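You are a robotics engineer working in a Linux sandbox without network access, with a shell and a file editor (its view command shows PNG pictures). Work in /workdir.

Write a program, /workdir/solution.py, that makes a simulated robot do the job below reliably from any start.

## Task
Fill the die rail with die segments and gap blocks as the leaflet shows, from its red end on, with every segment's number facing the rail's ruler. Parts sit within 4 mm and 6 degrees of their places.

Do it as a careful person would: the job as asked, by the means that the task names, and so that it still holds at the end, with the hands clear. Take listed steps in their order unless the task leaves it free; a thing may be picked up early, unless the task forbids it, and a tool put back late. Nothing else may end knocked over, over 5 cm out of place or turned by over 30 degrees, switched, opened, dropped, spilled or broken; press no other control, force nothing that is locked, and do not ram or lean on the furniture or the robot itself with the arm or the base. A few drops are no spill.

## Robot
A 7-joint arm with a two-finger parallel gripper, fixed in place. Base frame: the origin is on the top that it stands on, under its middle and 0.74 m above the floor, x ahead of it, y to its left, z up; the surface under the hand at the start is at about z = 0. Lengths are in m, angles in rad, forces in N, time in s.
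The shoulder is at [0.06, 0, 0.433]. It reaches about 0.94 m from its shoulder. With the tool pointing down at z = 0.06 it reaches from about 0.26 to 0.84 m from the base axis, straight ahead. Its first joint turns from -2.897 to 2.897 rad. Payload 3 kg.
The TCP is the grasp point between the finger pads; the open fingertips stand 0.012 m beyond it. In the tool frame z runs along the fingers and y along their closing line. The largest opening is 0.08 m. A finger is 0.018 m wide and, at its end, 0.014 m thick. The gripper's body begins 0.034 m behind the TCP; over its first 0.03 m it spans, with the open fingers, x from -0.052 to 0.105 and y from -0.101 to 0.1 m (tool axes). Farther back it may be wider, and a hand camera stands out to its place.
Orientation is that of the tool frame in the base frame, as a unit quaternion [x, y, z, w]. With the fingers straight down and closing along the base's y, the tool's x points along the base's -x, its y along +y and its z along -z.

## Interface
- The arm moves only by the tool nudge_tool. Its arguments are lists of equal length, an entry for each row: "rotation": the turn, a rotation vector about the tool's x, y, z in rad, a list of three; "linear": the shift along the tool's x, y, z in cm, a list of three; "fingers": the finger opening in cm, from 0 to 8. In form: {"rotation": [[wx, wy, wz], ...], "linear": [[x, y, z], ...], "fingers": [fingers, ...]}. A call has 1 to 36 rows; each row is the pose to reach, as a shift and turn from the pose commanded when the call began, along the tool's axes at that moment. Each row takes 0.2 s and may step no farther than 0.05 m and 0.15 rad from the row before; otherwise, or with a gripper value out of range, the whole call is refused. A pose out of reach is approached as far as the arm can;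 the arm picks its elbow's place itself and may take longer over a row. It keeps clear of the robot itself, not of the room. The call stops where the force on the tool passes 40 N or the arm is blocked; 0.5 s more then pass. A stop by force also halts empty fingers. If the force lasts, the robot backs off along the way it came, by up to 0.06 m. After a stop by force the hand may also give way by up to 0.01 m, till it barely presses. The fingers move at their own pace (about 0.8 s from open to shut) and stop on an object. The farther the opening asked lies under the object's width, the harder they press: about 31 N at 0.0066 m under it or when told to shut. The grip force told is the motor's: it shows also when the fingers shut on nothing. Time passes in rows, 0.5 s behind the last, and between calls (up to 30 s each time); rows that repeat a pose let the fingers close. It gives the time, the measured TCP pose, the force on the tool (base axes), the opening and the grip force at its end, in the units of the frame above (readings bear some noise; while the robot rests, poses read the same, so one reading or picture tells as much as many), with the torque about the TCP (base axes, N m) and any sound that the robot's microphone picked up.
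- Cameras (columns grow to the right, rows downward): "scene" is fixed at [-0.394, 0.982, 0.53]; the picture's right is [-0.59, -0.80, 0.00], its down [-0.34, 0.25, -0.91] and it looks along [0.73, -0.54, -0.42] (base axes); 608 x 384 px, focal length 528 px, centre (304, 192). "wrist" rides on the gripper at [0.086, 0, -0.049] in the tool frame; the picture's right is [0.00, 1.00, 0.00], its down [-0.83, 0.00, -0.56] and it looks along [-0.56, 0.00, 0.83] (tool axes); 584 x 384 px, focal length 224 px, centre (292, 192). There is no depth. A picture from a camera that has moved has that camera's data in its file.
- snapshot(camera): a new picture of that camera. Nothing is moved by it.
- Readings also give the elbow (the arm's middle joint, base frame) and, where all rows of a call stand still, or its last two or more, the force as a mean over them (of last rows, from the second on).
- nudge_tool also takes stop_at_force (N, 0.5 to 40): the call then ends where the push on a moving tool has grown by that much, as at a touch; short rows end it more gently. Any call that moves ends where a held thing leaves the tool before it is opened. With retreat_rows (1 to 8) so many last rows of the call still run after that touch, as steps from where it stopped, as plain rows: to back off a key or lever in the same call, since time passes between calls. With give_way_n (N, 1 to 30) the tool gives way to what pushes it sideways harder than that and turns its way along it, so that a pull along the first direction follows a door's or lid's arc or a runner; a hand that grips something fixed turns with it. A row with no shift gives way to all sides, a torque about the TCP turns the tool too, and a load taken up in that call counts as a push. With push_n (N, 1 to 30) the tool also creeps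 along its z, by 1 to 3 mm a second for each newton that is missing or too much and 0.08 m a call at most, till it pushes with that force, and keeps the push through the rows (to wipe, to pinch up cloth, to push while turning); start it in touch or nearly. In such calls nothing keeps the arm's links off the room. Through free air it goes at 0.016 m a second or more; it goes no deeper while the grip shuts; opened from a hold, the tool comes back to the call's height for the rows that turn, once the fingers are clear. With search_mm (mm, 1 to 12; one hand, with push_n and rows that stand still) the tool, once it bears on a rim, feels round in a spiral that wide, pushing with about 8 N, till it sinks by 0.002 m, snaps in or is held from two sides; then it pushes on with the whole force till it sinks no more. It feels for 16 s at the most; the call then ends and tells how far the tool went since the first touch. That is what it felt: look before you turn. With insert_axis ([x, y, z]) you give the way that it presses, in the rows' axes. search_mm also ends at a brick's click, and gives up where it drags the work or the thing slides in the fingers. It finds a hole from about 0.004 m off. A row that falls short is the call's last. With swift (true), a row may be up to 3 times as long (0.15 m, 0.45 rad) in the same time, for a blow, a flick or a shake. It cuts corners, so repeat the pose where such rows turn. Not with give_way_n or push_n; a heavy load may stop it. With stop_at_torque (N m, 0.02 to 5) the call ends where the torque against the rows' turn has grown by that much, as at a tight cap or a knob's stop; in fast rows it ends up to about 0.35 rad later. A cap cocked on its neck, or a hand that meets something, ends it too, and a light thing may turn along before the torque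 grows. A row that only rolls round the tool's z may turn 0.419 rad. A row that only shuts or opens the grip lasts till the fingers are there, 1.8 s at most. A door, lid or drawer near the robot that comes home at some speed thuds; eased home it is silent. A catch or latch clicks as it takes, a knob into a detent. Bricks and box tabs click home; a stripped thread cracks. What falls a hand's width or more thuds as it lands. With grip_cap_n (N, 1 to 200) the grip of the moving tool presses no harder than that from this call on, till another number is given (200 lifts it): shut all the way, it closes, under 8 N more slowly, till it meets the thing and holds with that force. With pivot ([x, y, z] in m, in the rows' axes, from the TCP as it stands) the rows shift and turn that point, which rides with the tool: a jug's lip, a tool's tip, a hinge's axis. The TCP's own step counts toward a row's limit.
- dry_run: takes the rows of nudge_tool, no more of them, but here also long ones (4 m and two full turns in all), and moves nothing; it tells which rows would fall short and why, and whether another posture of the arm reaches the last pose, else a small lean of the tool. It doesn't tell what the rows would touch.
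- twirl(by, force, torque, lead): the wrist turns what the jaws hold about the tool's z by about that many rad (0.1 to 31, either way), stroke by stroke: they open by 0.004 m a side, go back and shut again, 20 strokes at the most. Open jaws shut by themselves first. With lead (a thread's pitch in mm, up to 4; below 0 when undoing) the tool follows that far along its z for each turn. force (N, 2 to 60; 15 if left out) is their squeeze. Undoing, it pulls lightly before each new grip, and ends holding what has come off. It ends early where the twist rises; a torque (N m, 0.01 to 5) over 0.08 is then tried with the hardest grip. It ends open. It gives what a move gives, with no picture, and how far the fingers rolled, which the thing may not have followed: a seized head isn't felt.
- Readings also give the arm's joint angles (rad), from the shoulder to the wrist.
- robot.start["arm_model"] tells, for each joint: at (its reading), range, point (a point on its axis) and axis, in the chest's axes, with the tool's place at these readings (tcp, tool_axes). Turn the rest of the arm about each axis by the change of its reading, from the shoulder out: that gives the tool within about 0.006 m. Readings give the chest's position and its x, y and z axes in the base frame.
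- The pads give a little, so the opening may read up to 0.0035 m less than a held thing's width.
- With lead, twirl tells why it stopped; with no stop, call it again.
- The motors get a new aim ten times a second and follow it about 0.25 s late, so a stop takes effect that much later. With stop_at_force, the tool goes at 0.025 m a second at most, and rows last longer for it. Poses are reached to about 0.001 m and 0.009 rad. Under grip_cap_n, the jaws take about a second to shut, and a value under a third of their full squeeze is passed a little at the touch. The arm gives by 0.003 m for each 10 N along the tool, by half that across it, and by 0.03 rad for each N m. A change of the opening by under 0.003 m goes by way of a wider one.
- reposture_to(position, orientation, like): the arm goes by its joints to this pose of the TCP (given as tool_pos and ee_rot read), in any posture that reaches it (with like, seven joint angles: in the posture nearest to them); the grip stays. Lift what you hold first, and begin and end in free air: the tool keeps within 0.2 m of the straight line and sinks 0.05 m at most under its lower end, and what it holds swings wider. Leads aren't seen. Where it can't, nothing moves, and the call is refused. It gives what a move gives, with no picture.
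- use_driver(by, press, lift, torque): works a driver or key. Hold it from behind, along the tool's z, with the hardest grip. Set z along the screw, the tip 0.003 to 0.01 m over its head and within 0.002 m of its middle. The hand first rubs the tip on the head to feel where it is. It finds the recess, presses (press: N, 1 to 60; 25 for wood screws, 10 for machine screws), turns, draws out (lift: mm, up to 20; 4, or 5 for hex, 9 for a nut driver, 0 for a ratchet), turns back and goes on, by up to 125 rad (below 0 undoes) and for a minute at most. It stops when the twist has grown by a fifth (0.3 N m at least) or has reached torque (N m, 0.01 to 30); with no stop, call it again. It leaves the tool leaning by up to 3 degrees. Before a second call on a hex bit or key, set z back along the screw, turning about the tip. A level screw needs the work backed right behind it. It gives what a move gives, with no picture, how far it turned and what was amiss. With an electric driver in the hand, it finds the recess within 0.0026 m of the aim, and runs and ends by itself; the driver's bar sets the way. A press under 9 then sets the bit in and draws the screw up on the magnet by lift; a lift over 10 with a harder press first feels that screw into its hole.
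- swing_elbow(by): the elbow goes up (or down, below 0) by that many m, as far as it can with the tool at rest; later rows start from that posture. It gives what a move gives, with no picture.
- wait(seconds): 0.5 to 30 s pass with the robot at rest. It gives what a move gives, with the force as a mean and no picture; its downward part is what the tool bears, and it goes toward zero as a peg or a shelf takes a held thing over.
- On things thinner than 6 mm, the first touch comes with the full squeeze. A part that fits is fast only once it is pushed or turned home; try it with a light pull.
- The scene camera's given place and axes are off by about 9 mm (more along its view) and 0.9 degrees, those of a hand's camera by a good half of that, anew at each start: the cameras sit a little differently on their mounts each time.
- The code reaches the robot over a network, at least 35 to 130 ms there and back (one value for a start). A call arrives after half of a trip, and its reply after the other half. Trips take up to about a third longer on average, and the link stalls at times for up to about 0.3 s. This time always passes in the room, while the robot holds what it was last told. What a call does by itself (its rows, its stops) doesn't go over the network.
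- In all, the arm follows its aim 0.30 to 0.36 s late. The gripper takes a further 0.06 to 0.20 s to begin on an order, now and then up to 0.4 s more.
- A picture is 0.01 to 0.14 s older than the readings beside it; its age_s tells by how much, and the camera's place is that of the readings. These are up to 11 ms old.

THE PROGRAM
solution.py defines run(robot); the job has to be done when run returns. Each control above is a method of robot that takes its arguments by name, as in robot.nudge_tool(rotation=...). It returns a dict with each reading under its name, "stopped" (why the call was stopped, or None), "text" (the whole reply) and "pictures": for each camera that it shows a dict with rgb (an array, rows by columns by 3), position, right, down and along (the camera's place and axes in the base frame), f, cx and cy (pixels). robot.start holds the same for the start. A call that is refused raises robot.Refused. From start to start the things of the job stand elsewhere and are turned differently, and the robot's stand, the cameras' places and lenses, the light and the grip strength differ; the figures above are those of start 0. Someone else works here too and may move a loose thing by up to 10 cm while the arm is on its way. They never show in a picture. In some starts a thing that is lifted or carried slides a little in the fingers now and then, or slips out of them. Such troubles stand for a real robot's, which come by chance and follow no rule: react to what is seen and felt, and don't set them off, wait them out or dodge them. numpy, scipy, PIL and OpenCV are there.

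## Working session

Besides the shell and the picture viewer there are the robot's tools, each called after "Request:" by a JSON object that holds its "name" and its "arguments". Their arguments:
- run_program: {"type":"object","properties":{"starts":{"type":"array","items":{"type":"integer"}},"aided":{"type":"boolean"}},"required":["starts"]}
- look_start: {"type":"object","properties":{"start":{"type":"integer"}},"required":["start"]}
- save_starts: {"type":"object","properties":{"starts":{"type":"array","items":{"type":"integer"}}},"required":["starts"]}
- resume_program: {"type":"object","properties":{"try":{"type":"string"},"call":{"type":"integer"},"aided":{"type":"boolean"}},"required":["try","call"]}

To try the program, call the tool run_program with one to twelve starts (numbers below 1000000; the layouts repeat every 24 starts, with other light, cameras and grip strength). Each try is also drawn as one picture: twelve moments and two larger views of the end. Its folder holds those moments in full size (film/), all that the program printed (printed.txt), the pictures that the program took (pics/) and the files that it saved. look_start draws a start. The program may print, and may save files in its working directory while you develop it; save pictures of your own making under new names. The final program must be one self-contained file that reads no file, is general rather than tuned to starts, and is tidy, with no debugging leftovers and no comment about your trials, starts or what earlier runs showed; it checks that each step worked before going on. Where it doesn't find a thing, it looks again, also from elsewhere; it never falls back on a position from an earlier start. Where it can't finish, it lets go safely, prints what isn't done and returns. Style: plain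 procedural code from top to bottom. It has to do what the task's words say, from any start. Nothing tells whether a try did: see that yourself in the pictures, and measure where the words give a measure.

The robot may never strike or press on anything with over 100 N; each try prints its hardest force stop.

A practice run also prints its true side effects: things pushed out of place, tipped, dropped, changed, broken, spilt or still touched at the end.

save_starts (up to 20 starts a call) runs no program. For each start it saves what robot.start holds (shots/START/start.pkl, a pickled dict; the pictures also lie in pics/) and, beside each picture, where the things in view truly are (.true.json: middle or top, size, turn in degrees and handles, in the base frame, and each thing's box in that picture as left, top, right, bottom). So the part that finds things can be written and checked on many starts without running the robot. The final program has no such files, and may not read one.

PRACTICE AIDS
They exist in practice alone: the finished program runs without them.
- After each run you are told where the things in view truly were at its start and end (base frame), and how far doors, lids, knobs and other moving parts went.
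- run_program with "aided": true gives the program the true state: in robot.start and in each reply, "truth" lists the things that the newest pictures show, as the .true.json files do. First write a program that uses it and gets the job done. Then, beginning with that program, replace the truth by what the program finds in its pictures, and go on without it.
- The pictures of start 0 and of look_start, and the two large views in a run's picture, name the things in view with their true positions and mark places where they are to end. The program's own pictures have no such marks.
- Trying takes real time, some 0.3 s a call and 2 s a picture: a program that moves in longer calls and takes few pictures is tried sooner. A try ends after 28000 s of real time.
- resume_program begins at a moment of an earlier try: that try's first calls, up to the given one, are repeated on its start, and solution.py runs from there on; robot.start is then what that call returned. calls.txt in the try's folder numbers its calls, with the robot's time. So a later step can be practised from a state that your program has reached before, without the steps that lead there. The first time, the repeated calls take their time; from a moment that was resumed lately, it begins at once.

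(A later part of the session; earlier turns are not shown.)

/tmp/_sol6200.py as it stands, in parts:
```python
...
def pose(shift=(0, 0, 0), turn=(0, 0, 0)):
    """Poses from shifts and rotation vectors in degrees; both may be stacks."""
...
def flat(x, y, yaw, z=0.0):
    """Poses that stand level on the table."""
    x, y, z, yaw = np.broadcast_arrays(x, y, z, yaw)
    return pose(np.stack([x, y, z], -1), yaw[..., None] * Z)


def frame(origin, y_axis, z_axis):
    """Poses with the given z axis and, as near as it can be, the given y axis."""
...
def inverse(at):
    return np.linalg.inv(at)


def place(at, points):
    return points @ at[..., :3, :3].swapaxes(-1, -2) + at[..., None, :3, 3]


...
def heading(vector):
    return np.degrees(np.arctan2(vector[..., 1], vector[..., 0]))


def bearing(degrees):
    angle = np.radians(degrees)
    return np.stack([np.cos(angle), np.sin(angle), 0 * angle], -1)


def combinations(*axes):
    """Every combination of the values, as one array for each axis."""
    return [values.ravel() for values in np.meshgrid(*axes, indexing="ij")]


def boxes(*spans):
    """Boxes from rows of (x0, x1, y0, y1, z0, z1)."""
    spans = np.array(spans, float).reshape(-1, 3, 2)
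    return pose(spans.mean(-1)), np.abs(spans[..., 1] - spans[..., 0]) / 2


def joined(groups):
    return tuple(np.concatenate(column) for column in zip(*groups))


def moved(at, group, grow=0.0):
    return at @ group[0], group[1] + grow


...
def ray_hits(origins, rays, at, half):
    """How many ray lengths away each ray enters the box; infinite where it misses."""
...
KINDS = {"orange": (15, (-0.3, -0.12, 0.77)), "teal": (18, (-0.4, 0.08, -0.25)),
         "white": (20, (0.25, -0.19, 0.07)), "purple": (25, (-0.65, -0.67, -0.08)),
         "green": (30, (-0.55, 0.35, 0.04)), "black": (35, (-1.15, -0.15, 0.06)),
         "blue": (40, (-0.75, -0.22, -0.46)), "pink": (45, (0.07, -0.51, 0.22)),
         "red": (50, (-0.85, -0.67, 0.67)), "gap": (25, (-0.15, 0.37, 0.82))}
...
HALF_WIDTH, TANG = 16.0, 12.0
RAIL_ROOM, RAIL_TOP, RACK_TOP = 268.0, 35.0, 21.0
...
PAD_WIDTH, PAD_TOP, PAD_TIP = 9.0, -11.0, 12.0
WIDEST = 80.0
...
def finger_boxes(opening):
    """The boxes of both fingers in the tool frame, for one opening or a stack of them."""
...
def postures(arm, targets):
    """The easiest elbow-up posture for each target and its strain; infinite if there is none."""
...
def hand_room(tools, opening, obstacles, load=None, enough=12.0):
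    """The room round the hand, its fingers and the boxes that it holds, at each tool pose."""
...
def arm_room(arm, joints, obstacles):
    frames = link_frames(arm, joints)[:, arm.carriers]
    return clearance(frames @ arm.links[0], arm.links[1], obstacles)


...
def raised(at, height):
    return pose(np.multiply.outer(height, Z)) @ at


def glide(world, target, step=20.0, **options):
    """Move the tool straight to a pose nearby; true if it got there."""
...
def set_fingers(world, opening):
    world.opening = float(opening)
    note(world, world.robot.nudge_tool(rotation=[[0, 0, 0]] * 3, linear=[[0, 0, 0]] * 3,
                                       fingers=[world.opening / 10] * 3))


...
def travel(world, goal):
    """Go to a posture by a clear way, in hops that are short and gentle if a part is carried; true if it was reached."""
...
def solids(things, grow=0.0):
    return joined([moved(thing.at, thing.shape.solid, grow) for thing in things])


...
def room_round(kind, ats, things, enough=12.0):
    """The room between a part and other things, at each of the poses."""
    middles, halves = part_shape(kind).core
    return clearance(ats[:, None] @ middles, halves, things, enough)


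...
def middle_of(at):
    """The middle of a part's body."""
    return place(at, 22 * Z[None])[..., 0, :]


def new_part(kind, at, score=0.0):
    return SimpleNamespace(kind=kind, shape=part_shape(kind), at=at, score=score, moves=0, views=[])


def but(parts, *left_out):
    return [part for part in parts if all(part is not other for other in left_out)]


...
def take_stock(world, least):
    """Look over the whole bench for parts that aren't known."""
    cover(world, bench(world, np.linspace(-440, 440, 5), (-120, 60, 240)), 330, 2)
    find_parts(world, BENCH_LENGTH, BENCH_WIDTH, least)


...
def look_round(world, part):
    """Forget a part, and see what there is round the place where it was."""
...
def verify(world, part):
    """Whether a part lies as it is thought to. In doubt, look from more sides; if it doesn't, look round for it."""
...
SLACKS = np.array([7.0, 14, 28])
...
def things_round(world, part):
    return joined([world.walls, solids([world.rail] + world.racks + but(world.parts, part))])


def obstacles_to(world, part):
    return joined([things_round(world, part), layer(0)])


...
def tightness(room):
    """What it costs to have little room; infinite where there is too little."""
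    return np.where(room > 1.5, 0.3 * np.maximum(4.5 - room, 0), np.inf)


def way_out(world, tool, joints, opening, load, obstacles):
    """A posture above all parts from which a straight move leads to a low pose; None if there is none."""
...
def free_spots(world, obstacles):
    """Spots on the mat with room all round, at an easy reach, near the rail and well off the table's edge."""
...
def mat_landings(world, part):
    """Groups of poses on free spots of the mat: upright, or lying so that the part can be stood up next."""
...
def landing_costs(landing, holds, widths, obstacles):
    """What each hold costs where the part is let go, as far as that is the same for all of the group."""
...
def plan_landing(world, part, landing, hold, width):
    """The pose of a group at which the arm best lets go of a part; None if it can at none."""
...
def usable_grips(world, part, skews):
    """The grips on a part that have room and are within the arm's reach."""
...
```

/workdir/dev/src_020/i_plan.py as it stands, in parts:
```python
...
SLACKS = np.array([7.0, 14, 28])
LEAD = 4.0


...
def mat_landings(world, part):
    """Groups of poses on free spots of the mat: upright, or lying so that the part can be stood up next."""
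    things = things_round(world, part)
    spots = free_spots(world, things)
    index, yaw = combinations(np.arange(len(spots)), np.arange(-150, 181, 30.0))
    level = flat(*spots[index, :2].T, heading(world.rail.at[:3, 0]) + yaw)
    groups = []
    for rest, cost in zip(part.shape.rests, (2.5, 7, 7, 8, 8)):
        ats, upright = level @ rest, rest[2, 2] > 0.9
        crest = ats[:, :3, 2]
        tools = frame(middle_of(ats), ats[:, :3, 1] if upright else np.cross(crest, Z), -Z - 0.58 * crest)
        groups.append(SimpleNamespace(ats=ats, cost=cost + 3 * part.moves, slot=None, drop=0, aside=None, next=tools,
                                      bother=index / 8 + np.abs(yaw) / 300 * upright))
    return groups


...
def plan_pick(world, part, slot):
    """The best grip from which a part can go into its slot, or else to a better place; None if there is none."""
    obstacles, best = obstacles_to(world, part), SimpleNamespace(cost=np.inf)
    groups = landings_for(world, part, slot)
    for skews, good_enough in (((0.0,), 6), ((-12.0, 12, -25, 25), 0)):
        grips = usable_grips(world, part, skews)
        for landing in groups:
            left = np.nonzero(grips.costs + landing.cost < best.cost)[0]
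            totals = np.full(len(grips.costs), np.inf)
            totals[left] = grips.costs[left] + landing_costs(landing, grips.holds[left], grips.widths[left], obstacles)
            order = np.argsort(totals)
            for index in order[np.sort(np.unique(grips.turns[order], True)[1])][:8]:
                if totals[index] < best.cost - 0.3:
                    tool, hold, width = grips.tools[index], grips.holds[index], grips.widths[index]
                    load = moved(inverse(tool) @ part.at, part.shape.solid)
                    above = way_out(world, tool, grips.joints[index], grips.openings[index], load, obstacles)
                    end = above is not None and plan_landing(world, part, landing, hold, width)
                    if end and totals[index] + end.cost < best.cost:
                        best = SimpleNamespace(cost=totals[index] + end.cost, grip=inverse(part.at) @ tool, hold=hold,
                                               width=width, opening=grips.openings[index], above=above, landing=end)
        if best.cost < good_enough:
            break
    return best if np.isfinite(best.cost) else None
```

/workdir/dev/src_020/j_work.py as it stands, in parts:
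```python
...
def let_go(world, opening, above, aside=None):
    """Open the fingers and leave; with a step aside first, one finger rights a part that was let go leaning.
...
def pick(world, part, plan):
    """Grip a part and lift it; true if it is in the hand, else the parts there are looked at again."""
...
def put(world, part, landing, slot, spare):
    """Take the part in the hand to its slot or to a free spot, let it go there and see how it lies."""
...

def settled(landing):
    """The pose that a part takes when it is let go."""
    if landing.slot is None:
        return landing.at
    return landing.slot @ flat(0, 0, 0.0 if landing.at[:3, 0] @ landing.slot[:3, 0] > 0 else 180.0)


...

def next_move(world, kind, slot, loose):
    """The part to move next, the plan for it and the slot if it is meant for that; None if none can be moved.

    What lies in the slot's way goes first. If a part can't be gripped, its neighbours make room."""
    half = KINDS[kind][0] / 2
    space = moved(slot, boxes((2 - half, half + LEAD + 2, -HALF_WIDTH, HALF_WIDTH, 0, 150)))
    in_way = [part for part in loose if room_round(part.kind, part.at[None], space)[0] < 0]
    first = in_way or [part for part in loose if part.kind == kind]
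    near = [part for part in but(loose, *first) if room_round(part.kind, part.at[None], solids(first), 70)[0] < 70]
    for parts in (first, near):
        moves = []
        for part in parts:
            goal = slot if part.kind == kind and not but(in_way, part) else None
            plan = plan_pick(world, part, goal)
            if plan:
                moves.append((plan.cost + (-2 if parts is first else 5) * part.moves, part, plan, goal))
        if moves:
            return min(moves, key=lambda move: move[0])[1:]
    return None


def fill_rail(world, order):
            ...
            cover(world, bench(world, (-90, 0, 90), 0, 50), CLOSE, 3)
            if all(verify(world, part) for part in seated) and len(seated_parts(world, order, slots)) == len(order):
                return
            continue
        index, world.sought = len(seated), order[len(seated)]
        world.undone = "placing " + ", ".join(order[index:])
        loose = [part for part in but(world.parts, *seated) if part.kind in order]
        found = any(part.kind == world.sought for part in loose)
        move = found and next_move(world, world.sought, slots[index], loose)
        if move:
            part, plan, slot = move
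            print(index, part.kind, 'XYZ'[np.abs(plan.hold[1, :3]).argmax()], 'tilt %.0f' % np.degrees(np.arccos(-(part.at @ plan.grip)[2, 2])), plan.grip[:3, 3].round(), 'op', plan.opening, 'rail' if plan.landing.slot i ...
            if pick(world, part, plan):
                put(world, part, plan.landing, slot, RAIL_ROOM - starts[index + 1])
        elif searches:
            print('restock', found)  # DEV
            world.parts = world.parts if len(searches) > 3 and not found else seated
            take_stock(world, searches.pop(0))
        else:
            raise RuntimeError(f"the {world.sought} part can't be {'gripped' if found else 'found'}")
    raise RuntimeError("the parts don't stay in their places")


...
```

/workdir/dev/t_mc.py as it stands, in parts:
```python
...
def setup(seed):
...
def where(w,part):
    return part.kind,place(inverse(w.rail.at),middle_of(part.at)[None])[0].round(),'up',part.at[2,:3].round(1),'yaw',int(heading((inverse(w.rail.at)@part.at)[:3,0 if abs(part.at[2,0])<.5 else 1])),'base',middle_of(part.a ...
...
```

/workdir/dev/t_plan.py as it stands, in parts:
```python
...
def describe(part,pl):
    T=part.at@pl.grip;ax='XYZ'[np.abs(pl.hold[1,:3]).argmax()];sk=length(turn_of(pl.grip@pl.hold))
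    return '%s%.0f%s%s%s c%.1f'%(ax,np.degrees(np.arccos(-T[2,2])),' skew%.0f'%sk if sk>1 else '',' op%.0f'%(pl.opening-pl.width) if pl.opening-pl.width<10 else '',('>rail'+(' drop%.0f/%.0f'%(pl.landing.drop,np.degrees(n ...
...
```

```bash
cd /workdir; python - <<'EOF'
import re
p='src/i_plan.py';s=open(p).read()
s=s.replace('''    """Groups of poses on free spots of the mat: upright, or lying so that the part can be stood up next."""''','''    """Groups of poses on free spots of the mat: best upright, or else lying so that the part can be turned next."""''')
s=s.replace("zip(part.shape.rests, (2.5, 7, 7, 8, 8)):","zip(part.shape.rests, (2.5, 7, 7, 8, 8, 12, 12, 14)):")
s=s.replace("""        crest = ats[:, :3, 2]
        tools = frame(middle_of(ats), ats[:, :3, 1] if upright else np.cross(crest, Z), -Z - 0.58 * crest)""","""        back, crest = ats[:, :3, 1], ats[:, :3, 2]
        tools = frame(middle_of(ats), back if upright else np.cross(crest + back / 100, Z), -Z - 0.58 * crest)""")
s=s.replace("(((0.0,), 6), ((-12.0, 12, -25, 25), 0)):","(((0.0,), 6), ((-12.0, 12, -25, 25), np.inf), ((-36.0, 36), np.inf)):")
open(p,'w').write(s)
EOF
cat > dev/t_mc3.py <<'EOF'
from t_mc import *
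for seed in eval(sys.argv[1]):
    w,part,slot,idx=setup(seed);out=[];wh=where(w,part);t=time.time()
    for _ in range(6):
        pl=plan_pick(w,part,slot)
        if pl is None: out.append('NONE');break
        out.append(describe(part,pl));part.at=pl.landing.at;part.moves+=1
        if pl.landing.slot is not None: break
    print(seed,*wh,out,'%.0fs'%(time.time()-t),flush=True)
EOF
export OMP_NUM_THREADS=1 OPENBLAS_NUM_THREADS=1
(python dev/t_mc3.py '[0,1,7,16,26,47,56,60,69,76,105]' > /tmp/mc0.txt 2>&1 &  python dev/t_mc3.py '[113,266,286,299,351,363,367,374,375]' > /tmp/mc1.txt 2>&1; wait); cat /tmp/mc0.txt /tmp/mc1.txt
```

```text
0 orange [225. -64.   8.] up [1. 0. 0.] yaw 130 base [151. 259.] ['NONE'] 4s
1 gap [86. 45. 13.] up [-1.  0.  0.] yaw 127 base [260. 398.] ['NONE'] 6s
7 black [ 2. 49. 20.] up [ 0.  0. -1.] yaw 150 base [598. 296.] ['X0 op7>lie c17.0', 'X60 op7>lie c15.3', 'X30>up c12.1', 'Y0>rail c0.2'] 17s
16 gap [248. -60.  13.] up [1. 0. 0.] yaw 70 base [155. 236.] ['NONE'] 3s
26 black [293. -47.  18.] up [1. 0. 0.] yaw 150 base [168. 191.] ['NONE'] 5s
47 purple [121.  61.  20.] up [ 0.  0. -1.] yaw -26 base [ 463. -226.] ['X20>lie c14.8', 'Y0>lie c17.1', 'Y0>lie c20.1', 'Y0>lie c23.1', 'Y0>lie c26.1', 'Y0>lie c29.1'] 38s
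56 gap [156. 142.  19.] up [0.  0.8 0.7] yaw 78 base [ 586. -152.] ['NONE'] 3s
60 gap [65. 67.  8.] up [ 0.  0. -1.] yaw 97 base [282. 369.] ['Y0>lie c14.7', 'X30>lie c15.1', 'X0>lie c13.3', 'X30>up c14.7', 'Y0>rail c1.0'] 17s
69 gap [212. -42.   8.] up [ 0.  0. -1.] yaw 84 base [322. -73.] ['Y20>lie c17.0', 'X0>lie c17.7', 'X0>lie c20.7', 'X0>lie c23.7', 'X0>lie c26.7', 'X0>lie c29.7'] 29s
76 gap [ 76. -61.   8.] up [ 0.  0. -1.] yaw 110 base [154. 508.] ['Y0>lie c14.8', 'Y0>lie c17.7', 'Y0>lie c20.7', 'Y0>lie c23.7', 'Y0>lie c26.7', 'Y0>lie c29.7'] 22s
105 gap [83. 53. 13.] up [-1.  0.  0.] yaw -54 base [168. 451.] ['Y30 skew36>lie c15.6', 'Y0>lie c11.5', 'Y30>up c12.1', 'Y0>rail c1.0'] 14s
113 black [158.  91.  20.] up [ 0.  0. -1.] yaw -89 base [206. 376.] ['Y0>lie c14.1', 'X60 op7>lie c14.1', 'X0>lie c13.2', 'X30>up c13.9', 'Y0>rail c0.7'] 21s
266 white [276. -50.  19.] up [ 0.  -0.8  0.7] yaw -86 base [115. 258.] ['NONE'] 3s
286 purple [237. -72.  16.] up [0. 1. 0.] yaw -51 base [ 43. 247.] ['X20 skew36>lie c14.0', 'X30>up c7.7', 'Y0>rail c1.8'] 9s
299 orange [183. -75.   8.] up [1. 0. 0.] yaw -14 base [ 90. 301.] ['NONE'] 3s
351 red [-268.  179.   16.] up [ 0. -1.  0.] yaw 88 base [ 802. -394.] ['Z40 skew36>lie c19.0', 'X30>up c8.1', 'Y0>rail c0.3'] 7s
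363 green [207.  44.  20.] up [ 0.  0. -1.] yaw -7 base [ 377. -209.] ['X0>lie c14.4', 'Y0>lie c17.1', 'Y0>lie c20.1', 'Y0>lie c23.1', 'Y0>lie c26.1', 'Y0>lie c29.1'] 44s
367 purple [216.  63.  20.] up [ 0.  0. -1.] yaw -58 base [278. 268.] ['X0 op7>lie c16.8', 'Y60>lie c15.3', 'Y0>lie c14.3', 'Y30>up c13.5', 'Y0>rail c0.5'] 23s
374 gap [ 64. -46.   8.] up [ 0.  0. -1.] yaw 100 base [ 470. -119.] ['Y0 op7>lie c15.4', 'X30>lie c16.2', 'X30>up c11.9', 'Y0>rail c1.0'] 13s
375 black [312. -87.  20.] up [ 0.  0. -1.] yaw 48 base [ 28. 222.] ['NONE'] 7s
```

```bash
cd /workdir; python - <<'EOF'
p='src/i_plan.py';s=open(p).read()
s=s.replace("(2.5, 7, 7, 8, 8, 12, 12, 14)","(2.5, 7, 7, 8, 8, 20, 20, 20)")
s=s.replace("""        back, crest = ats[:, :3, 1], ats[:, :3, 2]
        tools = frame(middle_of(ats), back if upright else np.cross(crest + back / 100, Z), -Z - 0.58 * crest)""","""        side = ats[:, :3, 2 if rest[2, 2] > -0.9 else 1]
        tools = frame(middle_of(ats), ats[:, :3, 1] if upright else np.cross(side, Z), -Z - 0.58 * side)""")
open(p,'w').write(s)
EOF
export OMP_NUM_THREADS=1 OPENBLAS_NUM_THREADS=1
(python dev/t_mc3.py '[7,47,60,69,76]' > /tmp/mc0.txt 2>&1 &  python dev/t_mc3.py '[113,363,367,374]' > /tmp/mc1.txt 2>&1; wait); cat /tmp/mc0.txt /tmp/mc1.txt
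```

```text
7 black [ 2. 49. 20.] up [ 0.  0. -1.] yaw 150 base [598. 296.] ['X0 op7>lie c23.1', 'X60 op7>lie c14.9', 'X30>up c12.1', 'Y0>rail c0.2'] 15s
47 purple [121.  61.  20.] up [ 0.  0. -1.] yaw -26 base [ 463. -226.] ['X10>lie c21.0', 'Y0>lie c23.1', 'Y0>lie c26.1', 'Y0>lie c29.1', 'Y0>lie c32.1', 'Y0>lie c35.1'] 44s
60 gap [65. 67.  8.] up [ 0.  0. -1.] yaw 97 base [282. 369.] ['Y0>lie c20.7', 'X30>lie c15.1', 'X0>lie c13.4', 'X30>up c14.7', 'Y0>rail c1.0'] 17s
69 gap [212. -42.   8.] up [ 0.  0. -1.] yaw 84 base [322. -73.] ['Y20>lie c23.3', 'Y0>lie c23.9', 'Y0>lie c26.9', 'Y0>lie c29.9', 'Y0>lie c32.9', 'Y0>lie c35.9'] 28s
76 gap [ 76. -61.   8.] up [ 0.  0. -1.] yaw 110 base [154. 508.] ['Y0>lie c21.1', 'X30>lie c15.7', 'X30>up c12.9', 'Y0>rail c1.0'] 8s
113 black [158.  91.  20.] up [ 0.  0. -1.] yaw -89 base [206. 376.] ['Y0>lie c20.2', 'X60 op7>lie c14.1', 'X0>lie c13.2', 'X30>up c13.9', 'Y0>rail c0.7'] 18s
363 green [207.  44.  20.] up [ 0.  0. -1.] yaw -7 base [ 377. -209.] ['X0>lie c20.4', 'Y0>lie c23.1', 'Y0>lie c26.1', 'Y0>lie c29.1', 'Y0>lie c32.1', 'Y0>lie c35.1'] 52s
367 purple [216.  63.  20.] up [ 0.  0. -1.] yaw -58 base [278. 268.] ['X0 op7>lie c22.9', 'X60 op7>lie c14.2', 'X0>lie c13.3', 'X30>up c13.7', 'Y0>rail c0.5'] 20s
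374 gap [ 64. -46.   8.] up [ 0.  0. -1.] yaw 100 base [ 470. -119.] ['Y0 op7>lie c21.7', 'X30>lie c15.3', 'X30>up c12.1', 'Y0>rail c1.0'] 11s
```

```bash
cd /workdir; cat > dev/t_mc4.py <<'EOF'
from t_mc import *
for seed in eval(sys.argv[1]):
    w,part,slot,idx=setup(seed);pl=plan_pick(w,part,slot);part.at=pl.landing.at
    print(where(w,part));obstacles=obstacles_to(w,part)
    print('spots',free_spots(w,things_round(w,part)).round())
    grips=usable_grips(w,part,(0.,))
    for gi,landing in enumerate(mat_landings(w,part)[:5]):
        totals=grips.costs+landing_costs(landing,grips.holds,grips.widths,obstacles);order=np.argsort(totals)
        print(gi,np.isfinite(totals).sum())
        for index in order[np.sort(np.unique(grips.turns[order], True)[1])][:8]:
            if np.isfinite(totals[index]):
                tool, hold, width = grips.tools[index], grips.holds[index], grips.widths[index]
                load = moved(inverse(tool) @ part.at, part.shape.solid)
                above = way_out(w, tool, grips.joints[index], grips.openings[index], load, obstacles)
                tools=landing.ats@inverse(hold)
                print('  ',round(totals[index],1),'tilt',np.degrees(np.arccos(-tool[2,2])).round(),np.degrees(np.arccos(-tools[0,2,2])).round(),'camz',tool[2,0].round(1),tools[0,2,0].round(1),above is not None,np.isfinite(postures(w.arm,tools)[1]).sum(),np.isfinite(postures(w.arm,landing.next)[1]).sum(),(hand_room(tools,width+14,things_round(w,part))>7.5).sum(),(hand_room(landing.next,80,things_round(w,part))>7.5).sum(),bool(plan_landing(w,part,landing,hold,width)))
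EOF
python dev/t_mc4.py '[47,69]'
```

```text
('purple', array([  59., -161.,   20.]), 'up', array([ 0.,  0., -1.]), 'yaw', -90, 'base', array([525.,  -4.]))
spots [[475. -50.  30.]
 [525.  -4.  30.]
 [425.  -4.  30.]
 [375. -50.  30.]]
0 0
1 28
   9.8 tilt 30.0 60.0 camz -0.5 0.9 True 37 35 24 27 False
   10.2 tilt 60.0 30.0 camz 0.9 -0.5 True 35 35 28 27 False
   11.5 tilt 40.0 50.0 camz -0.6 0.8 True 37 35 24 27 False
2 0
3 0
4 7
   11.9 tilt 60.0 30.0 camz 0.9 -0.5 True 35 35 28 27 False
('gap', array([ 109., -161.,    8.]), 'up', array([ 0.,  0., -1.]), 'yaw', -90, 'base', array([425.,  46.]))
spots [[475.   0.  30.]
 [425.  46.  30.]
 [525.  46.  30.]
 [375.   0.  30.]]
0 0
1 4
   11.2 tilt 30.0 60.0 camz -0.5 0.9 True 36 37 20 26 False
2 0
3 0
4 0
```

```bash
cd /workdir; cat > dev/t_mc5.py <<'EOF'
from t_mc import *
for seed in eval(sys.argv[1]):
    w,part,slot,idx=setup(seed);pl=plan_pick(w,part,slot);part.at=pl.landing.at
    obstacles=obstacles_to(w,part);things=things_round(w,part)
    grips=usable_grips(w,part,(0.,))
    landing=mat_landings(w,part)[1]
    totals=grips.costs+landing_costs(landing,grips.holds,grips.widths,obstacles);index=totals.argmin()
    hold,width=grips.holds[index],grips.widths[index];tools=landing.ats@inverse(hold)
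    joints,cost=postures(w.arm,tools)
    room = np.minimum(hand_room(tools, width + SLACKS[1], things), hand_room(landing.next, WIDEST, things))
    cost += tightness(room - 6) + postures(w.arm, landing.next)[1] + landing.bother
    print(np.isfinite(cost).sum())
    for b in np.argsort(cost)[:np.isfinite(cost).sum()]:
        print(cost[b].round(1),joints[b],arm_room(w.arm,joints[b:b+1],obstacles),way_out(w,tools[b],joints[b],width+7,moved(hold,part.shape.solid),obstacles) is not None)
EOF
python dev/t_mc5.py '[47,69]'
```

```text
0
0
```

```bash
cd /workdir; cat >> dev/t_mc5.py <<'EOF'
    for m in (postures(w.arm,tools)[1],postures(w.arm,landing.next)[1],hand_room(tools, width + SLACKS[1], things),hand_room(landing.next, WIDEST, things)): print(m.reshape(4,12).round(1))
    print(heading(tools[:12,:3,2]).round(),heading(landing.next[:12,:3,2]).round(),landing.next[0,2,0],[(p.kind,p.at[:2,3].round()) for p in w.parts])
EOF
python dev/t_mc5.py '[47]'
```

```text
0
[[0.8 inf inf inf 0.6 0.4 0.2 0.1 0.  0.1 0.3 0.5]
 [0.6 inf inf inf 0.6 0.4 0.2 0.1 0.  0.1 0.2 0.4]
 [0.5 inf inf inf 0.5 0.5 0.2 0.1 0.  0.1 0.3 0.5]
 [0.4 inf inf 0.6 0.5 0.4 0.2 0.1 0.  0.1 0.3 0.5]]
[[0.2 0.1 0.  0.1 1.  0.4 0.6 inf inf inf 0.4 0.4]
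 [0.2 0.1 0.  0.1 1.3 0.4 0.4 inf inf inf 0.4 0.4]
 [0.3 0.1 0.  0.1 1.1 0.4 0.7 inf inf inf 0.6 0.4]
 [0.3 0.1 0.  0.2 0.7 0.4 inf inf inf inf 0.3 0.4]]
[[ 12.   12.  -10.4 -30.3 -20.6 -16.4 -23.2 -24.3 -10.4  12.   12.   12. ]
 [ 12.   12.   12.   -0.   -9.1  -8.3 -10.6  -0.   12.   12.   12.   12. ]
 [ 12.   12.    8.9   7.8  -1.8  -8.3 -10.6  -0.   12.   12.   12.   12. ]
 [ 12.  -27.4 -41.1 -15.3 -27.3 -16.4 -20.6 -19.  -10.4  12.   12.   12. ]]
[[-32.3 -16.5  -4.    7.6  12.   12.   12.    7.6  -4.  -14.3 -32.3 -23. ]
 [  5.3  12.   12.   12.   12.   12.   12.   12.   12.   11.2   5.3  -5. ]
 [  5.3  12.   12.   12.   12.   12.   12.   12.   12.   12.    5.3  -5. ]
 [-32.3  -2.   -4.    7.6  12.   12.   12.    3.6  -2.  -13.1 -25.7 -17.5]]
[ -60.  -30.    0.   30.   60.   90.  120.  150. -180. -150. -120.  -90.] [ 120.  150. -180. -150. -120.  -90.  -60.  -30.    0.   30.   60.   90.] -0.5017180897718458 [('red', array([ 559., -165.])), ('white', array([ 524., -165.])), ('gap', array([ 502., -165.])), ('blue', array([ 469., -165.])), ('orange', array([ 442., -165.])), ('green', array([ 419., -165.])), ('gap', array([ 392., -165.])), ('purple', array([525.,  -4.])), ('black', array([ 523., -210.])), ('pink', array([ 690., -280.])), ('teal', array([  20., -280.]))]
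```

```bash
cd /workdir; python - <<'EOF'
p='src/i_plan.py';s=open(p).read()
s=s.replace("""        room = np.minimum(hand_room(tools, width + SLACKS[1], things), hand_room(landing.next, WIDEST, things))
        cost += tightness(room - 6) + postures(world.arm, landing.next)[1] + landing.bother
""","""        later = tightness(hand_room(landing.next, WIDEST, things) - 6) + postures(world.arm, landing.next)[1]
        cost += tightness(hand_room(tools, width + SLACKS[1], things) - 6) + np.minimum(later, 6) + landing.bother
""")
open(p,'w').write(s)
EOF
export OMP_NUM_THREADS=1 OPENBLAS_NUM_THREADS=1
(python dev/t_mc3.py '[7,47,60,69,76]' > /tmp/mc0.txt 2>&1 &  python dev/t_mc3.py '[113,363,367,374]' > /tmp/mc1.txt 2>&1; wait); cat /tmp/mc0.txt /tmp/mc1.txt
```

```text
7 black [ 2. 49. 20.] up [ 0.  0. -1.] yaw 150 base [598. 296.] ['X30 skew12>lie c19.7', 'X20>lie c11.0', 'X30>up c10.9', 'Y0>rail c0.2'] 18s
47 purple [121.  61.  20.] up [ 0.  0. -1.] yaw -26 base [ 463. -226.] ['X30>lie c16.3', 'X0>lie c10.2', 'X30>up c10.6', 'Y0>rail c0.4'] 18s
60 gap [65. 67.  8.] up [ 0.  0. -1.] yaw 97 base [282. 369.] ['Y0>lie c20.7', 'X30>lie c15.1', 'X0>lie c13.4', 'X30>up c14.7', 'Y0>rail c1.0'] 15s
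69 gap [212. -42.   8.] up [ 0.  0. -1.] yaw 84 base [322. -73.] ['Y20>lie c23.3', 'X30>lie c20.4', 'X0>lie c13.3', 'X30>up c14.8', 'Y0>rail c1.3'] 14s
76 gap [ 76. -61.   8.] up [ 0.  0. -1.] yaw 110 base [154. 508.] ['Y0>lie c21.1', 'X30>lie c15.7', 'X30>up c12.9', 'Y0>rail c1.0'] 8s
113 black [158.  91.  20.] up [ 0.  0. -1.] yaw -89 base [206. 376.] ['Y0>lie c20.2', 'X60 op7>lie c14.1', 'X0>lie c13.2', 'X30>up c13.9', 'Y0>rail c0.7'] 22s
363 green [207.  44.  20.] up [ 0.  0. -1.] yaw -7 base [ 377. -209.] ['X30>lie c16.9', 'X0>lie c10.2', 'X30>up c10.7', 'Y0>rail c0.2'] 17s
367 purple [216.  63.  20.] up [ 0.  0. -1.] yaw -58 base [278. 268.] ['X0 op7>lie c22.9', 'X60 op7>lie c14.2', 'X0>lie c13.3', 'X30>up c13.7', 'Y0>rail c0.5'] 17s
374 gap [ 64. -46.   8.] up [ 0.  0. -1.] yaw 100 base [ 470. -119.] ['Y0 op7>lie c21.7', 'X30>lie c15.3', 'X30>up c12.1', 'Y0>rail c1.0'] 9s
```

```bash
cd /workdir; python - <<'EOF'
p='src/i_plan.py';s=open(p).read()
s=s.replace("(2.5, 7, 7, 8, 8, 20, 20, 20)","(2.5, 7, 7, 8, 8, 30, 30, 30)")
s+='''

def plan_shove(world, part):
    """The best stroke of a fingertip that pushes a part to where it can be gripped; None if there is none."""
    obstacles, best = obstacles_to(world, part), SimpleNamespace(cost=np.inf)
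    around, corners = joined([obstacles, solids([part])]), place(part.at, part.shape.corners)
    along, middle = heading(world.rail.at[:3, 0]), corners.mean(0) * (1, 1, 0)
    yaw, tilt, roll, finger, depth = combinations(np.arange(0, 360, 15.0), np.arange(-45, 46, 15.0), (0.0, -15, 15),
                                                  (0, -1, 1), (8, 14, 22))
    openings, tips = WIDEST * np.abs(finger), np.outer(finger, (WIDEST / 2 + 8) * Y) + PAD_TIP * Z
    hands = (flat(0, 0, along + yaw, corners[:, 2].max() - depth) @ pose(turn=np.outer(180 + tilt, Y))
             @ pose(turn=np.outer(roll, X)) @ pose(-tips))
    for way, distance in product(bearing(along + np.arange(0, 360, 30.0)), (35, 70)):
        path = pose(np.outer(np.arange(5, distance + 1, 5), way)) @ part.at
        if room_round(part.kind, path, things_round(world, part)).min() < -1:
            continue
        then = usable_grips(world, new_part(part.kind, path[-1]), (0.0,)).costs.min(initial=np.inf) + distance / 70
        if then < best.cost:
            tools, stroke = pose(middle + (((corners - middle) @ way).min() - 17) * way) @ hands, (distance + 8) * way
            room = np.min([hand_room(tools, openings, around, enough=6)] + [
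                hand_room(pose(share * stroke) @ tools, openings, obstacles, enough=6) for share in (0.33, 0.67, 1)], 0)
            costs = then + tightness(room) + (tilt / 50) ** 2 + (roll / 25) ** 2 + np.abs(finger) / 2 + 10 / depth
            left = np.argsort(costs)[:min(40, (costs < best.cost).sum())]
            joints, effort = postures(world.arm, tools[left])
            efforts = np.maximum(effort, postures(world.arm, pose(stroke) @ tools[left])[1])
            for index, posture, cost in zip(left, joints, costs[left] + efforts):
                if cost < best.cost:
                    above = way_out(world, tools[index], posture, openings[index], finger_boxes(openings[index]), around)
                    if above is not None:
                        best = SimpleNamespace(cost=cost, tool=tools[index], stroke=stroke, opening=openings[index], above=above)
    return best if np.isfinite(best.cost) else None
'''
open(p,'w').write(s)
EOF
cat > dev/t_mc6.py <<'EOF'
from t_mc import *
for seed in eval(sys.argv[1]):
    w,part,slot,idx=setup(seed);wh=where(w,part);t=time.time();w.parts=but(w.parts,part)
    pl=plan_shove(w,part)
    print(seed,*wh,pl and (round(pl.cost,1),pl.opening,pl.stroke.round(),'tilt',np.degrees(np.arccos(-pl.tool[2,2])).round(),pl.tool[:3,3].round()),'%.0fs'%(time.time()-t),flush=True)
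EOF
export OMP_NUM_THREADS=1 OPENBLAS_NUM_THREADS=1
(python dev/t_mc6.py '[0,1,16,26,56,89,92,101,105]' > /tmp/mc0.txt 2>&1 &  python dev/t_mc6.py '[266,286,299,313,320,337,351,375,377]' > /tmp/mc1.txt 2>&1; wait); cat /tmp/mc0.txt /tmp/mc1.txt | sed 's/np.float64//g; s/array//g'
```

```text
0 orange [225. -64.   8.] up [1. 0. 0.] yaw 130 base [151. 259.] None 15s
1 gap [86. 45. 13.] up [-1.  0.  0.] yaw 127 base [260. 398.] None 1s
16 gap [248. -60.  13.] up [1. 0. 0.] yaw 70 base [155. 236.] None 13s
26 black [293. -47.  18.] up [1. 0. 0.] yaw 150 base [168. 191.] None 14s
56 gap [156. 142.  19.] up [0.  0.8 0.7] yaw 78 base [ 586. -152.] None 6s
89 white [299. -70.  19.] up [0.  0.8 0.7] yaw 0 base [145. 185.] ((7.7), (80.0), ([  0., -43.,  -0.]), 'tilt', (45.0), ([150., 165.,  45.])) 14s
92 gap [193. -96.   8.] up [ 0.  0. -1.] yaw 90 base [119. 191.] None 20s
101 black [321. -51.  18.] up [1. 0. 0.] yaw 109 base [ 64. 163.] None 11s
105 gap [83. 53. 13.] up [-1.  0.  0.] yaw -54 base [168. 451.] ((7.9), (80.0), ([ 22., -37.,  -0.]), 'tilt', (15.0), ([158., 427.,  29.])) 14s
266 white [276. -50.  19.] up [ 0.  -0.8  0.7] yaw -86 base [115. 258.] ((3.0), (80.0), ([-22.,  37.,   0.]), 'tilt', (30.0), ([184., 225.,  41.])) 12s
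286 purple [237. -72.  16.] up [0. 1. 0.] yaw -51 base [ 43. 247.] ((4.8), (80.0), ([-68.,  39.,   0.]), 'tilt', (15.0), ([ 32., 231.,  36.])) 18s
299 orange [183. -75.   8.] up [1. 0. 0.] yaw -14 base [ 90. 301.] ((3.9), (0.0), ([-0., 43.,  0.]), 'tilt', (15.0), ([ 94., 267.,  19.])) 21s
313 gap [ 301. -109.   19.] up [0.  0.8 0.7] yaw -58 base [  6. 183.] None 7s
320 white [321. -34.  16.] up [ 0. -1.  0.] yaw -75 base [ 81. 163.] None 8s
337 green [331. -32.  22.] up [0. 0. 1.] yaw 120 base [ 83. 153.] None 10s
351 red [-268.  179.   16.] up [ 0. -1.  0.] yaw 88 base [ 802. -394.] None 9s
375 black [312. -87.  20.] up [ 0.  0. -1.] yaw 48 base [ 28. 222.] None 22s
377 green [309. -73.  15.] up [1. 0. 0.] yaw 166 base [ 92. 175.] None 14s
```

```bash
cd /workdir; cp src/i_plan.py dev/i_plan_shove.py; python - <<'EOF'
p='src/i_plan.py';s=open(p).read()
s=s[:s.index('def plan_shove')]
s+='''def plan_drag(world, part):
    """The best stroke of a fingertip on top of a part that drags it to where it can be gripped; None if there is none."""
    obstacles, best = obstacles_to(world, part), SimpleNamespace(cost=np.inf)
    along, over = heading(world.rail.at[:3, 0]), middle_of(part.at) + 100 * Z
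    top = over - Z * min(ray_hits(over, -Z, *box) for box in zip(*solids([part])))
    yaw, tilt, roll, finger = combinations(np.arange(0, 360, 15.0), np.arange(-60, 61, 15.0), (0.0, -15, 15), (0, -1, 1))
    openings, tips = WIDEST * np.abs(finger), np.outer(finger, (WIDEST / 2 + 7) * Y) + PAD_TIP * Z
    tools = pose(top, np.outer(along + yaw, Z)) @ pose(turn=np.outer(180 + tilt, Y)) @ pose(turn=np.outer(roll, X)) @ pose(-tips)
    tools = raised(tools, PAD_WIDTH * np.abs(tools[:, 2, 0]) + 7 * np.abs(tools[:, 2, 1]))
    joints, costs = postures(world.arm, tools)
    costs += tightness(hand_room(tools, openings, obstacles)) + (tilt / 50) ** 2 + (roll / 25) ** 2 + np.abs(finger) / 2
    for way, distance in product(bearing(along + np.arange(0, 360, 30.0)), (30, 70)):
        path = pose(np.outer(np.linspace(5, distance, 8), way))
        if room_round(part.kind, path @ part.at, things_round(world, part)).min() > -1:
            then = usable_grips(world, new_part(part.kind, path[-1] @ part.at), (0.0,)).costs.min(initial=np.inf)
            for index in np.argsort(costs)[:60]:
                cost, opening = costs[index] + then + distance / 70, openings[index]
                if cost < best.cost and hand_room(path @ tools[index], opening, obstacles).min() > 1.5:
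                    above = way_out(world, tools[index], joints[index], opening, finger_boxes(opening), obstacles)
                    if above is not None:
                        best = SimpleNamespace(cost=cost, tool=tools[index], stroke=path[-1], opening=opening, above=above)
    return best if np.isfinite(best.cost) else None
'''
open(p,'w').write(s)
EOF
sed -i 's/plan_shove/plan_drag/; s/pl.stroke.round()/pl.stroke[:3,3].round()/' dev/t_mc6.py
export OMP_NUM_THREADS=1 OPENBLAS_NUM_THREADS=1
(python dev/t_mc6.py '[0,1,16,26,56,89,92,101,105]' > /tmp/mc0.txt 2>&1 &  python dev/t_mc6.py '[266,286,299,313,320,337,351,375,377]' > /tmp/mc1.txt 2>&1; wait); cat /tmp/mc0.txt /tmp/mc1.txt | sed 's/np.float64//g; s/array//g'
```

```text
0 orange [225. -64.   8.] up [1. 0. 0.] yaw 130 base [151. 259.] ((3.3), (0.0), ([-61.,  35.,   0.]), 'tilt', (15.0), ([151., 262.,  29.])) 15s
1 gap [86. 45. 13.] up [-1.  0.  0.] yaw 127 base [260. 398.] None 7s
16 gap [248. -60.  13.] up [1. 0. 0.] yaw 70 base [155. 236.] ((1.6), (0.0), ([-35.,  61.,   0.]), 'tilt', (15.0), ([156., 239.,  39.])) 18s
26 black [293. -47.  18.] up [1. 0. 0.] yaw 150 base [168. 191.] ((2.8), (0.0), ([ 35., -61.,  -0.]), 'tilt', (30.0), ([174., 194.,  50.])) 22s
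56 gap [156. 142.  19.] up [0.  0.8 0.7] yaw 78 base [ 586. -152.] ((1.3), (0.0), ([29.,  8.,  0.]), 'tilt', (0.0), ([ 586., -152.,   44.])) 6s
89 white [299. -70.  19.] up [0.  0.8 0.7] yaw 0 base [145. 185.] ((4.0), (80.0), ([15., 26.,  0.]), 'tilt', (45.0), ([154., 138.,  55.])) 16s
92 gap [193. -96.   8.] up [ 0.  0. -1.] yaw 90 base [119. 191.] ((4.9), (0.0), ([-61.,  35.,   0.]), 'tilt', (60.0), ([119., 201.,  44.])) 27s
101 black [321. -51.  18.] up [1. 0. 0.] yaw 109 base [ 64. 163.] None 22s
105 gap [83. 53. 13.] up [-1.  0.  0.] yaw -54 base [168. 451.] ((1.5), (0.0), ([ 61., -35.,  -0.]), 'tilt', (0.0), ([168., 451.,  37.])) 13s
266 white [276. -50.  19.] up [ 0.  -0.8  0.7] yaw -86 base [115. 258.] ((1.0), (0.0), ([-26.,  15.,   0.]), 'tilt', (15.0), ([115., 261.,  54.])) 14s
286 purple [237. -72.  16.] up [0. 1. 0.] yaw -51 base [ 43. 247.] ((1.9), (0.0), ([-35.,  61.,   0.]), 'tilt', (15.0), ([ 43., 251.,  46.])) 24s
299 orange [183. -75.   8.] up [1. 0. 0.] yaw -14 base [ 90. 301.] ((2.1), (0.0), ([-15.,  26.,   0.]), 'tilt', (0.0), ([ 90., 301.,  27.])) 18s
313 gap [ 301. -109.   19.] up [0.  0.8 0.7] yaw -58 base [  6. 183.] None 14s
320 white [321. -34.  16.] up [ 0. -1.  0.] yaw -75 base [ 81. 163.] None 18s
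337 green [331. -32.  22.] up [0. 0. 1.] yaw 120 base [ 83. 153.] None 23s
351 red [-268.  179.   16.] up [ 0. -1.  0.] yaw 88 base [ 802. -394.] ((2.1), (0.0), ([-26., -15.,  -0.]), 'tilt', (30.0), ([ 797., -391.,   47.])) 13s
375 black [312. -87.  20.] up [ 0.  0. -1.] yaw 48 base [ 28. 222.] ((2.3), (0.0), ([-0., 70.,  0.]), 'tilt', (30.0), ([ 28., 228.,  57.])) 33s
377 green [309. -73.  15.] up [1. 0. 0.] yaw 166 base [ 92. 175.] None 19s
```

```bash
cd /workdir; python - <<'EOF'
p='src/j_work.py';s=open(p).read()
s=s.replace('''def settled(landing):''','''def drag(world, part):
    """Drag a part that can't be gripped to a better place, and see how it lies then; false if there is no way to."""
    world.parts = but(world.parts, part)
    plan = plan_drag(world, part)
    if plan is None:
        return False
    set_fingers(world, plan.opening)
    if travel(world, plan.above):
        above = world.aim
        if glide(world, raised(plan.tool, 6), 5, stop_at_force=5) and not glide(world, raised(plan.tool, -6), 1, stop_at_force=3):
            touch = world.aim
            print('  touch', (inverse(plan.tool) @ touch)[:3, 3].round(1), world.force)  # DEV
            glide(world, raised(touch, -PRESS), 1)
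            print('  pressed', world.force)  # DEV
            glide(world, plan.stroke @ world.aim, 3, stop_at_force=20)
            print('  dragged', plan.stroke[:3, 3].round(), world.force)  # DEV
            glide(world, raised(world.aim, 2 * PRESS))
            glide(world, raised(touch, PRESS), 10)
        let_go(world, plan.opening, above)
        set_fingers(world, WIDEST)
    look_round(world, part)
    return True


def settled(landing):''')
s=s.replace('''def next_move(world, kind, slot, loose):
    """The part to move next, the plan for it and the slot if it is meant for that; None if none can be moved.

    What lies in the slot's way goes first. If a part can't be gripped, its neighbours make room."""
    half = KINDS[kind][0] / 2
    space = moved(slot, boxes((2 - half, half + LEAD + 2, -HALF_WIDTH, HALF_WIDTH, 0, 150)))
    in_way = [part for part in loose if room_round(part.kind, part.at[None], space)[0] < 0]
    first = in_way or [part for part in loose if part.kind == kind]
    near = [part for part in but(loose, *first) if room_round(part.kind, part.at[None], solids(first), 70)[0] < 70]
    for parts in (first, near):
        moves = []
        for part in parts:
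            goal = slot if part.kind == kind and not but(in_way, part) else None
            plan = plan_pick(world, part, goal)
            if plan:
                moves.append((plan.cost + (-2 if parts is first else 5) * part.moves, part, plan, goal))
        if moves:
            return min(moves, key=lambda move: move[0])[1:]
    return None
''','''def work_on(world, kind, slot, spare, loose):
    """Make one move toward filling a slot; false if there is none to make.

    What lies in the slot's way goes first. If a part can't be gripped, its neighbours make room, or it is dragged out."""
    half = KINDS[kind][0] / 2
    space = moved(slot, boxes((2 - half, half + LEAD + 2, -HALF_WIDTH, HALF_WIDTH, 0, 150)))
    in_way = [part for part in loose if room_round(part.kind, part.at[None], space)[0] < 0]
    first = in_way or [part for part in loose if part.kind == kind]
    near = [part for part in but(loose, *first) if room_round(part.kind, part.at[None], solids(first), 70)[0] < 70]
    for parts in (first, near):
        moves = []
        for part in parts:
            goal = slot if part.kind == kind and not but(in_way, part) else None
            plan = plan_pick(world, part, goal)
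            if plan:
                moves.append((plan.cost + (-2 if parts is first else 5) * part.moves, part, plan, goal))
        if moves:
            _, part, plan, goal = min(moves, key=lambda move: move[0])
            print(len(world.parts) - len(loose) - sum(p.kind in ('pink', 'teal') for p in world.parts), part.kind, 'XYZ'[np.abs(plan.hold[1, :3]).argmax()], 'tilt %.0f' % np.degrees(np.arccos(-(part.at @ plan.grip)[2, 2])), plan.grip[:3, 3].round(), 'op', plan.opening, 'rail' if plan.landing.slot is not None else 'mat', plan.landing.drop, 'cost %.1f' % plan.cost, 'call', len(world.robot.log))  # DEV
            if pick(world, part, plan):
                put(world, part, plan.landing, goal, spare)
            return True
    return any(not verify(world, part) or drag(world, part) for part in first)
''')
a=s.index("        move = found and next_move");b=s.index("    raise RuntimeError(\"the parts don't stay")
s=s[:a]+'''        if found and work_on(world, world.sought, slots[index], RAIL_ROOM - starts[index + 1], loose):
            continue
        if not searches:
            raise RuntimeError(f"the {world.sought} part can't be {'gripped' if found else 'found'}")
        print('restock', found)  # DEV
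        world.parts = world.parts if len(searches) > 3 and not found else seated
        take_stock(world, searches.pop(0))
'''+s[b:]
open(p,'w').write(s)
p='src/i_plan.py';s=open(p).read()
s=s.replace("LEAD = 4.0\n","LEAD, PRESS = 4.0, 3.5\n")
open(p,'w').write(s)
EOF
cat > dev/dragtest.py <<'EOF'


# ---- development only: drags every part once, then stops
def fill_rail(world, order):
    for part in [p for p in world.parts if p.kind in order][:6]:
        world.views = []
        if verify(world, part):
            before = middle_of(part.at); known = but(world.parts, part)
            print('DRAG', part.kind, part.at[2, :3].round(1), drag(world, part))
            for new in but(world.parts, *known): print('  -> moved', new.kind, (middle_of(new.at) - before).round(), new.at[2, :3].round(1))
EOF
dev/mk.sh dev/shim.py dev/dragtest.py
```

```text
(no output)
```

Request:
{"name": "run_program", "arguments": {"starts": [153,159], "aided": true}}

```text
start 153: the program ran to its end; ended at 542 s after 230 calls; force stops 1, the hardest at 40 N; side effects: none; picture: runs/021_start153/film.png
truly, at the start (base frame, m): red die segment middle [0.343, 0.65, 0.021], turned 153.0 degrees; white die segment middle [0.212, 0.334, 0.021], turned 56.0 degrees; gap block middle [0.133, 0.791, 0.015], turned -103.0 degrees; blue die segment middle [0.209, 0.164, 0.016], turned 118.0 degrees; orange die segment middle [0.35, 0.4, 0.021], turned 33.0 degrees; green die segment middle [0.206, 0.098, 0.016], turned 114.0 degrees; gap block middle [0.353, 0.095, 0.015], turned -148.0 degrees; purple die segment middle [0.085, 0.581, 0.021], turned -169.0 degrees; black die segment middle [0.283, 0.374, 0.021], turned 62.0 degrees; leaflet middle [0.502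, 0.291, 0.133], turned -87.0 degrees; pink die segment middle [0.28, 0.64, 0.03], turned -90.0 degrees
truly, at the end (base frame, m): red die segment middle [0.377, 0.612, 0.021], turned 153.0 degrees; white die segment middle [0.212, 0.334, 0.021], turned 56.0 degrees; gap block middle [0.159, 0.776, 0.015], turned -103.0 degrees; blue die segment middle [0.209, 0.164, 0.016], turned 118.0 degrees; orange die segment middle [0.35, 0.4, 0.021], turned 33.0 degrees; green die segment middle [0.218, 0.076, 0.016], turned 113.0 degrees; gap block middle [0.346, 0.122, 0.015], turned -147.0 degrees; purple die segment middle [0.086, 0.61, 0.021], turned -169.0 degrees; black die segment middle [0.288, 0.381, 0.021], turned 62.0 degrees; leaflet middle [0.502, 0.291, 0.133], turned -87.0 degrees; pink die segment middle [0.28, 0.64, 0.03], turned -90.0 degrees
-> moved green [ 13. -22.   0.] [ 0. -1.  0.]
The rail is filled: red, white, gap, blue, orange, green, gap, purple, black
real 611 s, cpu 150 s, calls 231

start 159: the program ran to its end; ended at 543 s after 231 calls; force stops 2, the hardest at 40 N; side effects: none; picture: runs/021_start159/film.png
truly, at the start (base frame, m): red die segment middle [0.274, 0.216, 0.021], turned -157.0 degrees; white die segment middle [0.684, 0.353, 0.016], turned 0.0 degrees; gap block middle [0.425, 0.342, 0.015], turned -133.0 degrees; blue die segment middle [0.351, 0.348, 0.016], turned -35.0 degrees; orange die segment middle [0.208, 0.358, 0.021], turned 171.0 degrees; green die segment middle [0.536, 0.226, 0.021], turned 42.0 degrees; gap block middle [0.77, 0.206, 0.015], turned 15.0 degrees; purple die segment middle [0.476, 0.331, 0.021], turned 177.0 degrees; black die segment middle [0.403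, 0.232, 0.021], turned 38.0 degrees; leaflet middle [0.357, 0.509, 0.133], turned 4.0 degrees; pink die segment middle [0.16, 0.28, 0.03], turned 0.0 degrees
truly, at the end (base frame, m): red die segment middle [0.281, 0.215, 0.021], turned -159.0 degrees; white die segment middle [0.659, 0.338, 0.016], turned 0.0 degrees; gap block middle [0.399, 0.327, 0.015], turned -133.0 degrees; blue die segment middle [0.322, 0.349, 0.016], turned -34.0 degrees; orange die segment middle [0.233, 0.35, 0.008], turned 168.0 degrees; green die segment middle [0.536, 0.226, 0.021], turned 42.0 degrees; gap block middle [0.77, 0.206, 0.015], turned 15.0 degrees; purple die segment middle [0.476, 0.331, 0.021], turned 177.0 degrees; black die segment middle [0.398, 0.233, 0.021], turned 38.0 degrees; leaflet middle [0.357, 0.509, 0.133], turned 4.0 degrees; pink die segment middle [0.16, 0.28, 0.03], turned 0.0 degrees
-> moved orange [ 26.  -8. -14.] [1. 0. 0.]
The rail is filled: red, white, gap, blue, orange, green, gap, purple, black
real 613 s, cpu 153 s, calls 232
```

```bash
cd /workdir; for r in runs/021_*; do echo $r; sed -n '/^stock/,$p' $r/out.txt | grep 'DRAG\|moved\|touch\|pressed\|dragged\|Trace\|Error' | cut -c1-120; done
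```

```text
runs/021_start153
  touch [ 0.2  0.1 -0.3] [-0.5 -0.2  0.5]
  pressed [ 0.1 -2.9  7.5]
  dragged [ 0. 30.  0.] [-1.  -2.8  8.5]
DRAG purple [0. 0. 1.] True
  -> moved purple [ 1. 29. -0.] [0. 0. 1.]
  touch [ 0.1  0.1 -0.2] [0.9 0.6 0.2]
  pressed [-1.1 -1.8  8.1]
  dragged [15. 26.  0.] [0.7 0.6 0.2]
DRAG black [0. 0. 1.] True
  -> moved black [5. 6. 0.] [0. 0. 1.]
DRAG red [0. 0. 1.] True
  -> moved red [ 33. -38.   0.] [0. 0. 1.]
  touch [-0.1  0.3 -0.2] [ 0.5 -0.5  0.1]
  pressed [-0.6  0.5 12.4]
  dragged [ 0. 30.  0.] [ 0.2 -2.7 10.1]
DRAG gap [0. 0. 1.] True
  -> moved gap [-7. 28. -0.] [0. 0. 1.]
  -> moved teal [ -73. -125.    9.] [0. 0. 1.]
  touch [-0.6 -0.1 -0. ] [-0.1  0.2  0.8]
  pressed [-0.7  0.9  5.2]
  dragged [ 26. -15.  -0.] [-1.6  0.9  6.1]
DRAG gap [0. 0. 1.] True
  -> moved gap [ 26. -15.   0.] [0. 0. 1.]
  touch [-0.1 -0.1 -0.2] [ 0.  -0.6  0.6]
  pressed [-4.3  2.6 12.5]
  dragged [ 15. -26.  -0.] [ 0.7 -0.1  0.6]
DRAG green [ 0. -1.  0.] True
  -> moved green [ 13. -22.   0.] [ 0. -1.  0.]
runs/021_start159
  touch [-0.5 -0.1 -0.5] [0.1 0.1 0.3]
  pressed [-1.2 -4.  11.8]
  dragged [-30.   0.   0.] [-2.8 -1.9  1.6]
DRAG black [0. 0. 1.] True
  -> moved black [-5.  1.  0.] [0. 0. 1.]
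  touch [-0.1  0.5 -0.2] [ 1.   0.2 -0.8]
  pressed [-1.3 -1.7  7.2]
  dragged [-26. -15.   0.] [1.  1.2 6.7]
DRAG gap [0. 0. 1.] True
  -> moved gap [-27. -15.  -0.] [0. 0. 1.]
  touch [-0.1 -1.  -0.3] [0.  0.8 0.6]
  pressed [-2.4 -0.5  6.3]
  dragged [-26. -15.   0.] [2.8 1.  4.4]
DRAG white [ 0. -1.  0.] True
  -> moved white [-25. -14.   0.] [ 0. -1.  0.]
  touch [-0.4 -0.6 -0.3] [ 0.   0.2 -0.5]
  pressed [-1.8 -2.  13.6]
  dragged [30. -0. -0.] [-0.1 -0.1  0.6]
DRAG red [0. 0. 1.] True
  -> moved red [ 8. -1.  0.] [0. 0. 1.]
  touch [-0.7  0.5 -0.1] [0.3 0.5 0.7]
  pressed [-1.2 -1.9  9.3]
  dragged [-30.   0.   0.] [4.1 0.8 6.7]
DRAG blue [ 0. -1.  0.] True
  -> moved blue [-29.   1.   0.] [ 0. -1.  0.]
  touch [-0.3 -0.3 -0.1] [-0.1  1.   0.8]
  pressed [-1.  -0.4  8. ]
  dragged [ 26. -15.   0.] [2.8 0.3 7.2]
DRAG orange [0. 0. 1.] True
  -> moved orange [ 26.  -8. -14.] [1. 0. 0.]
```

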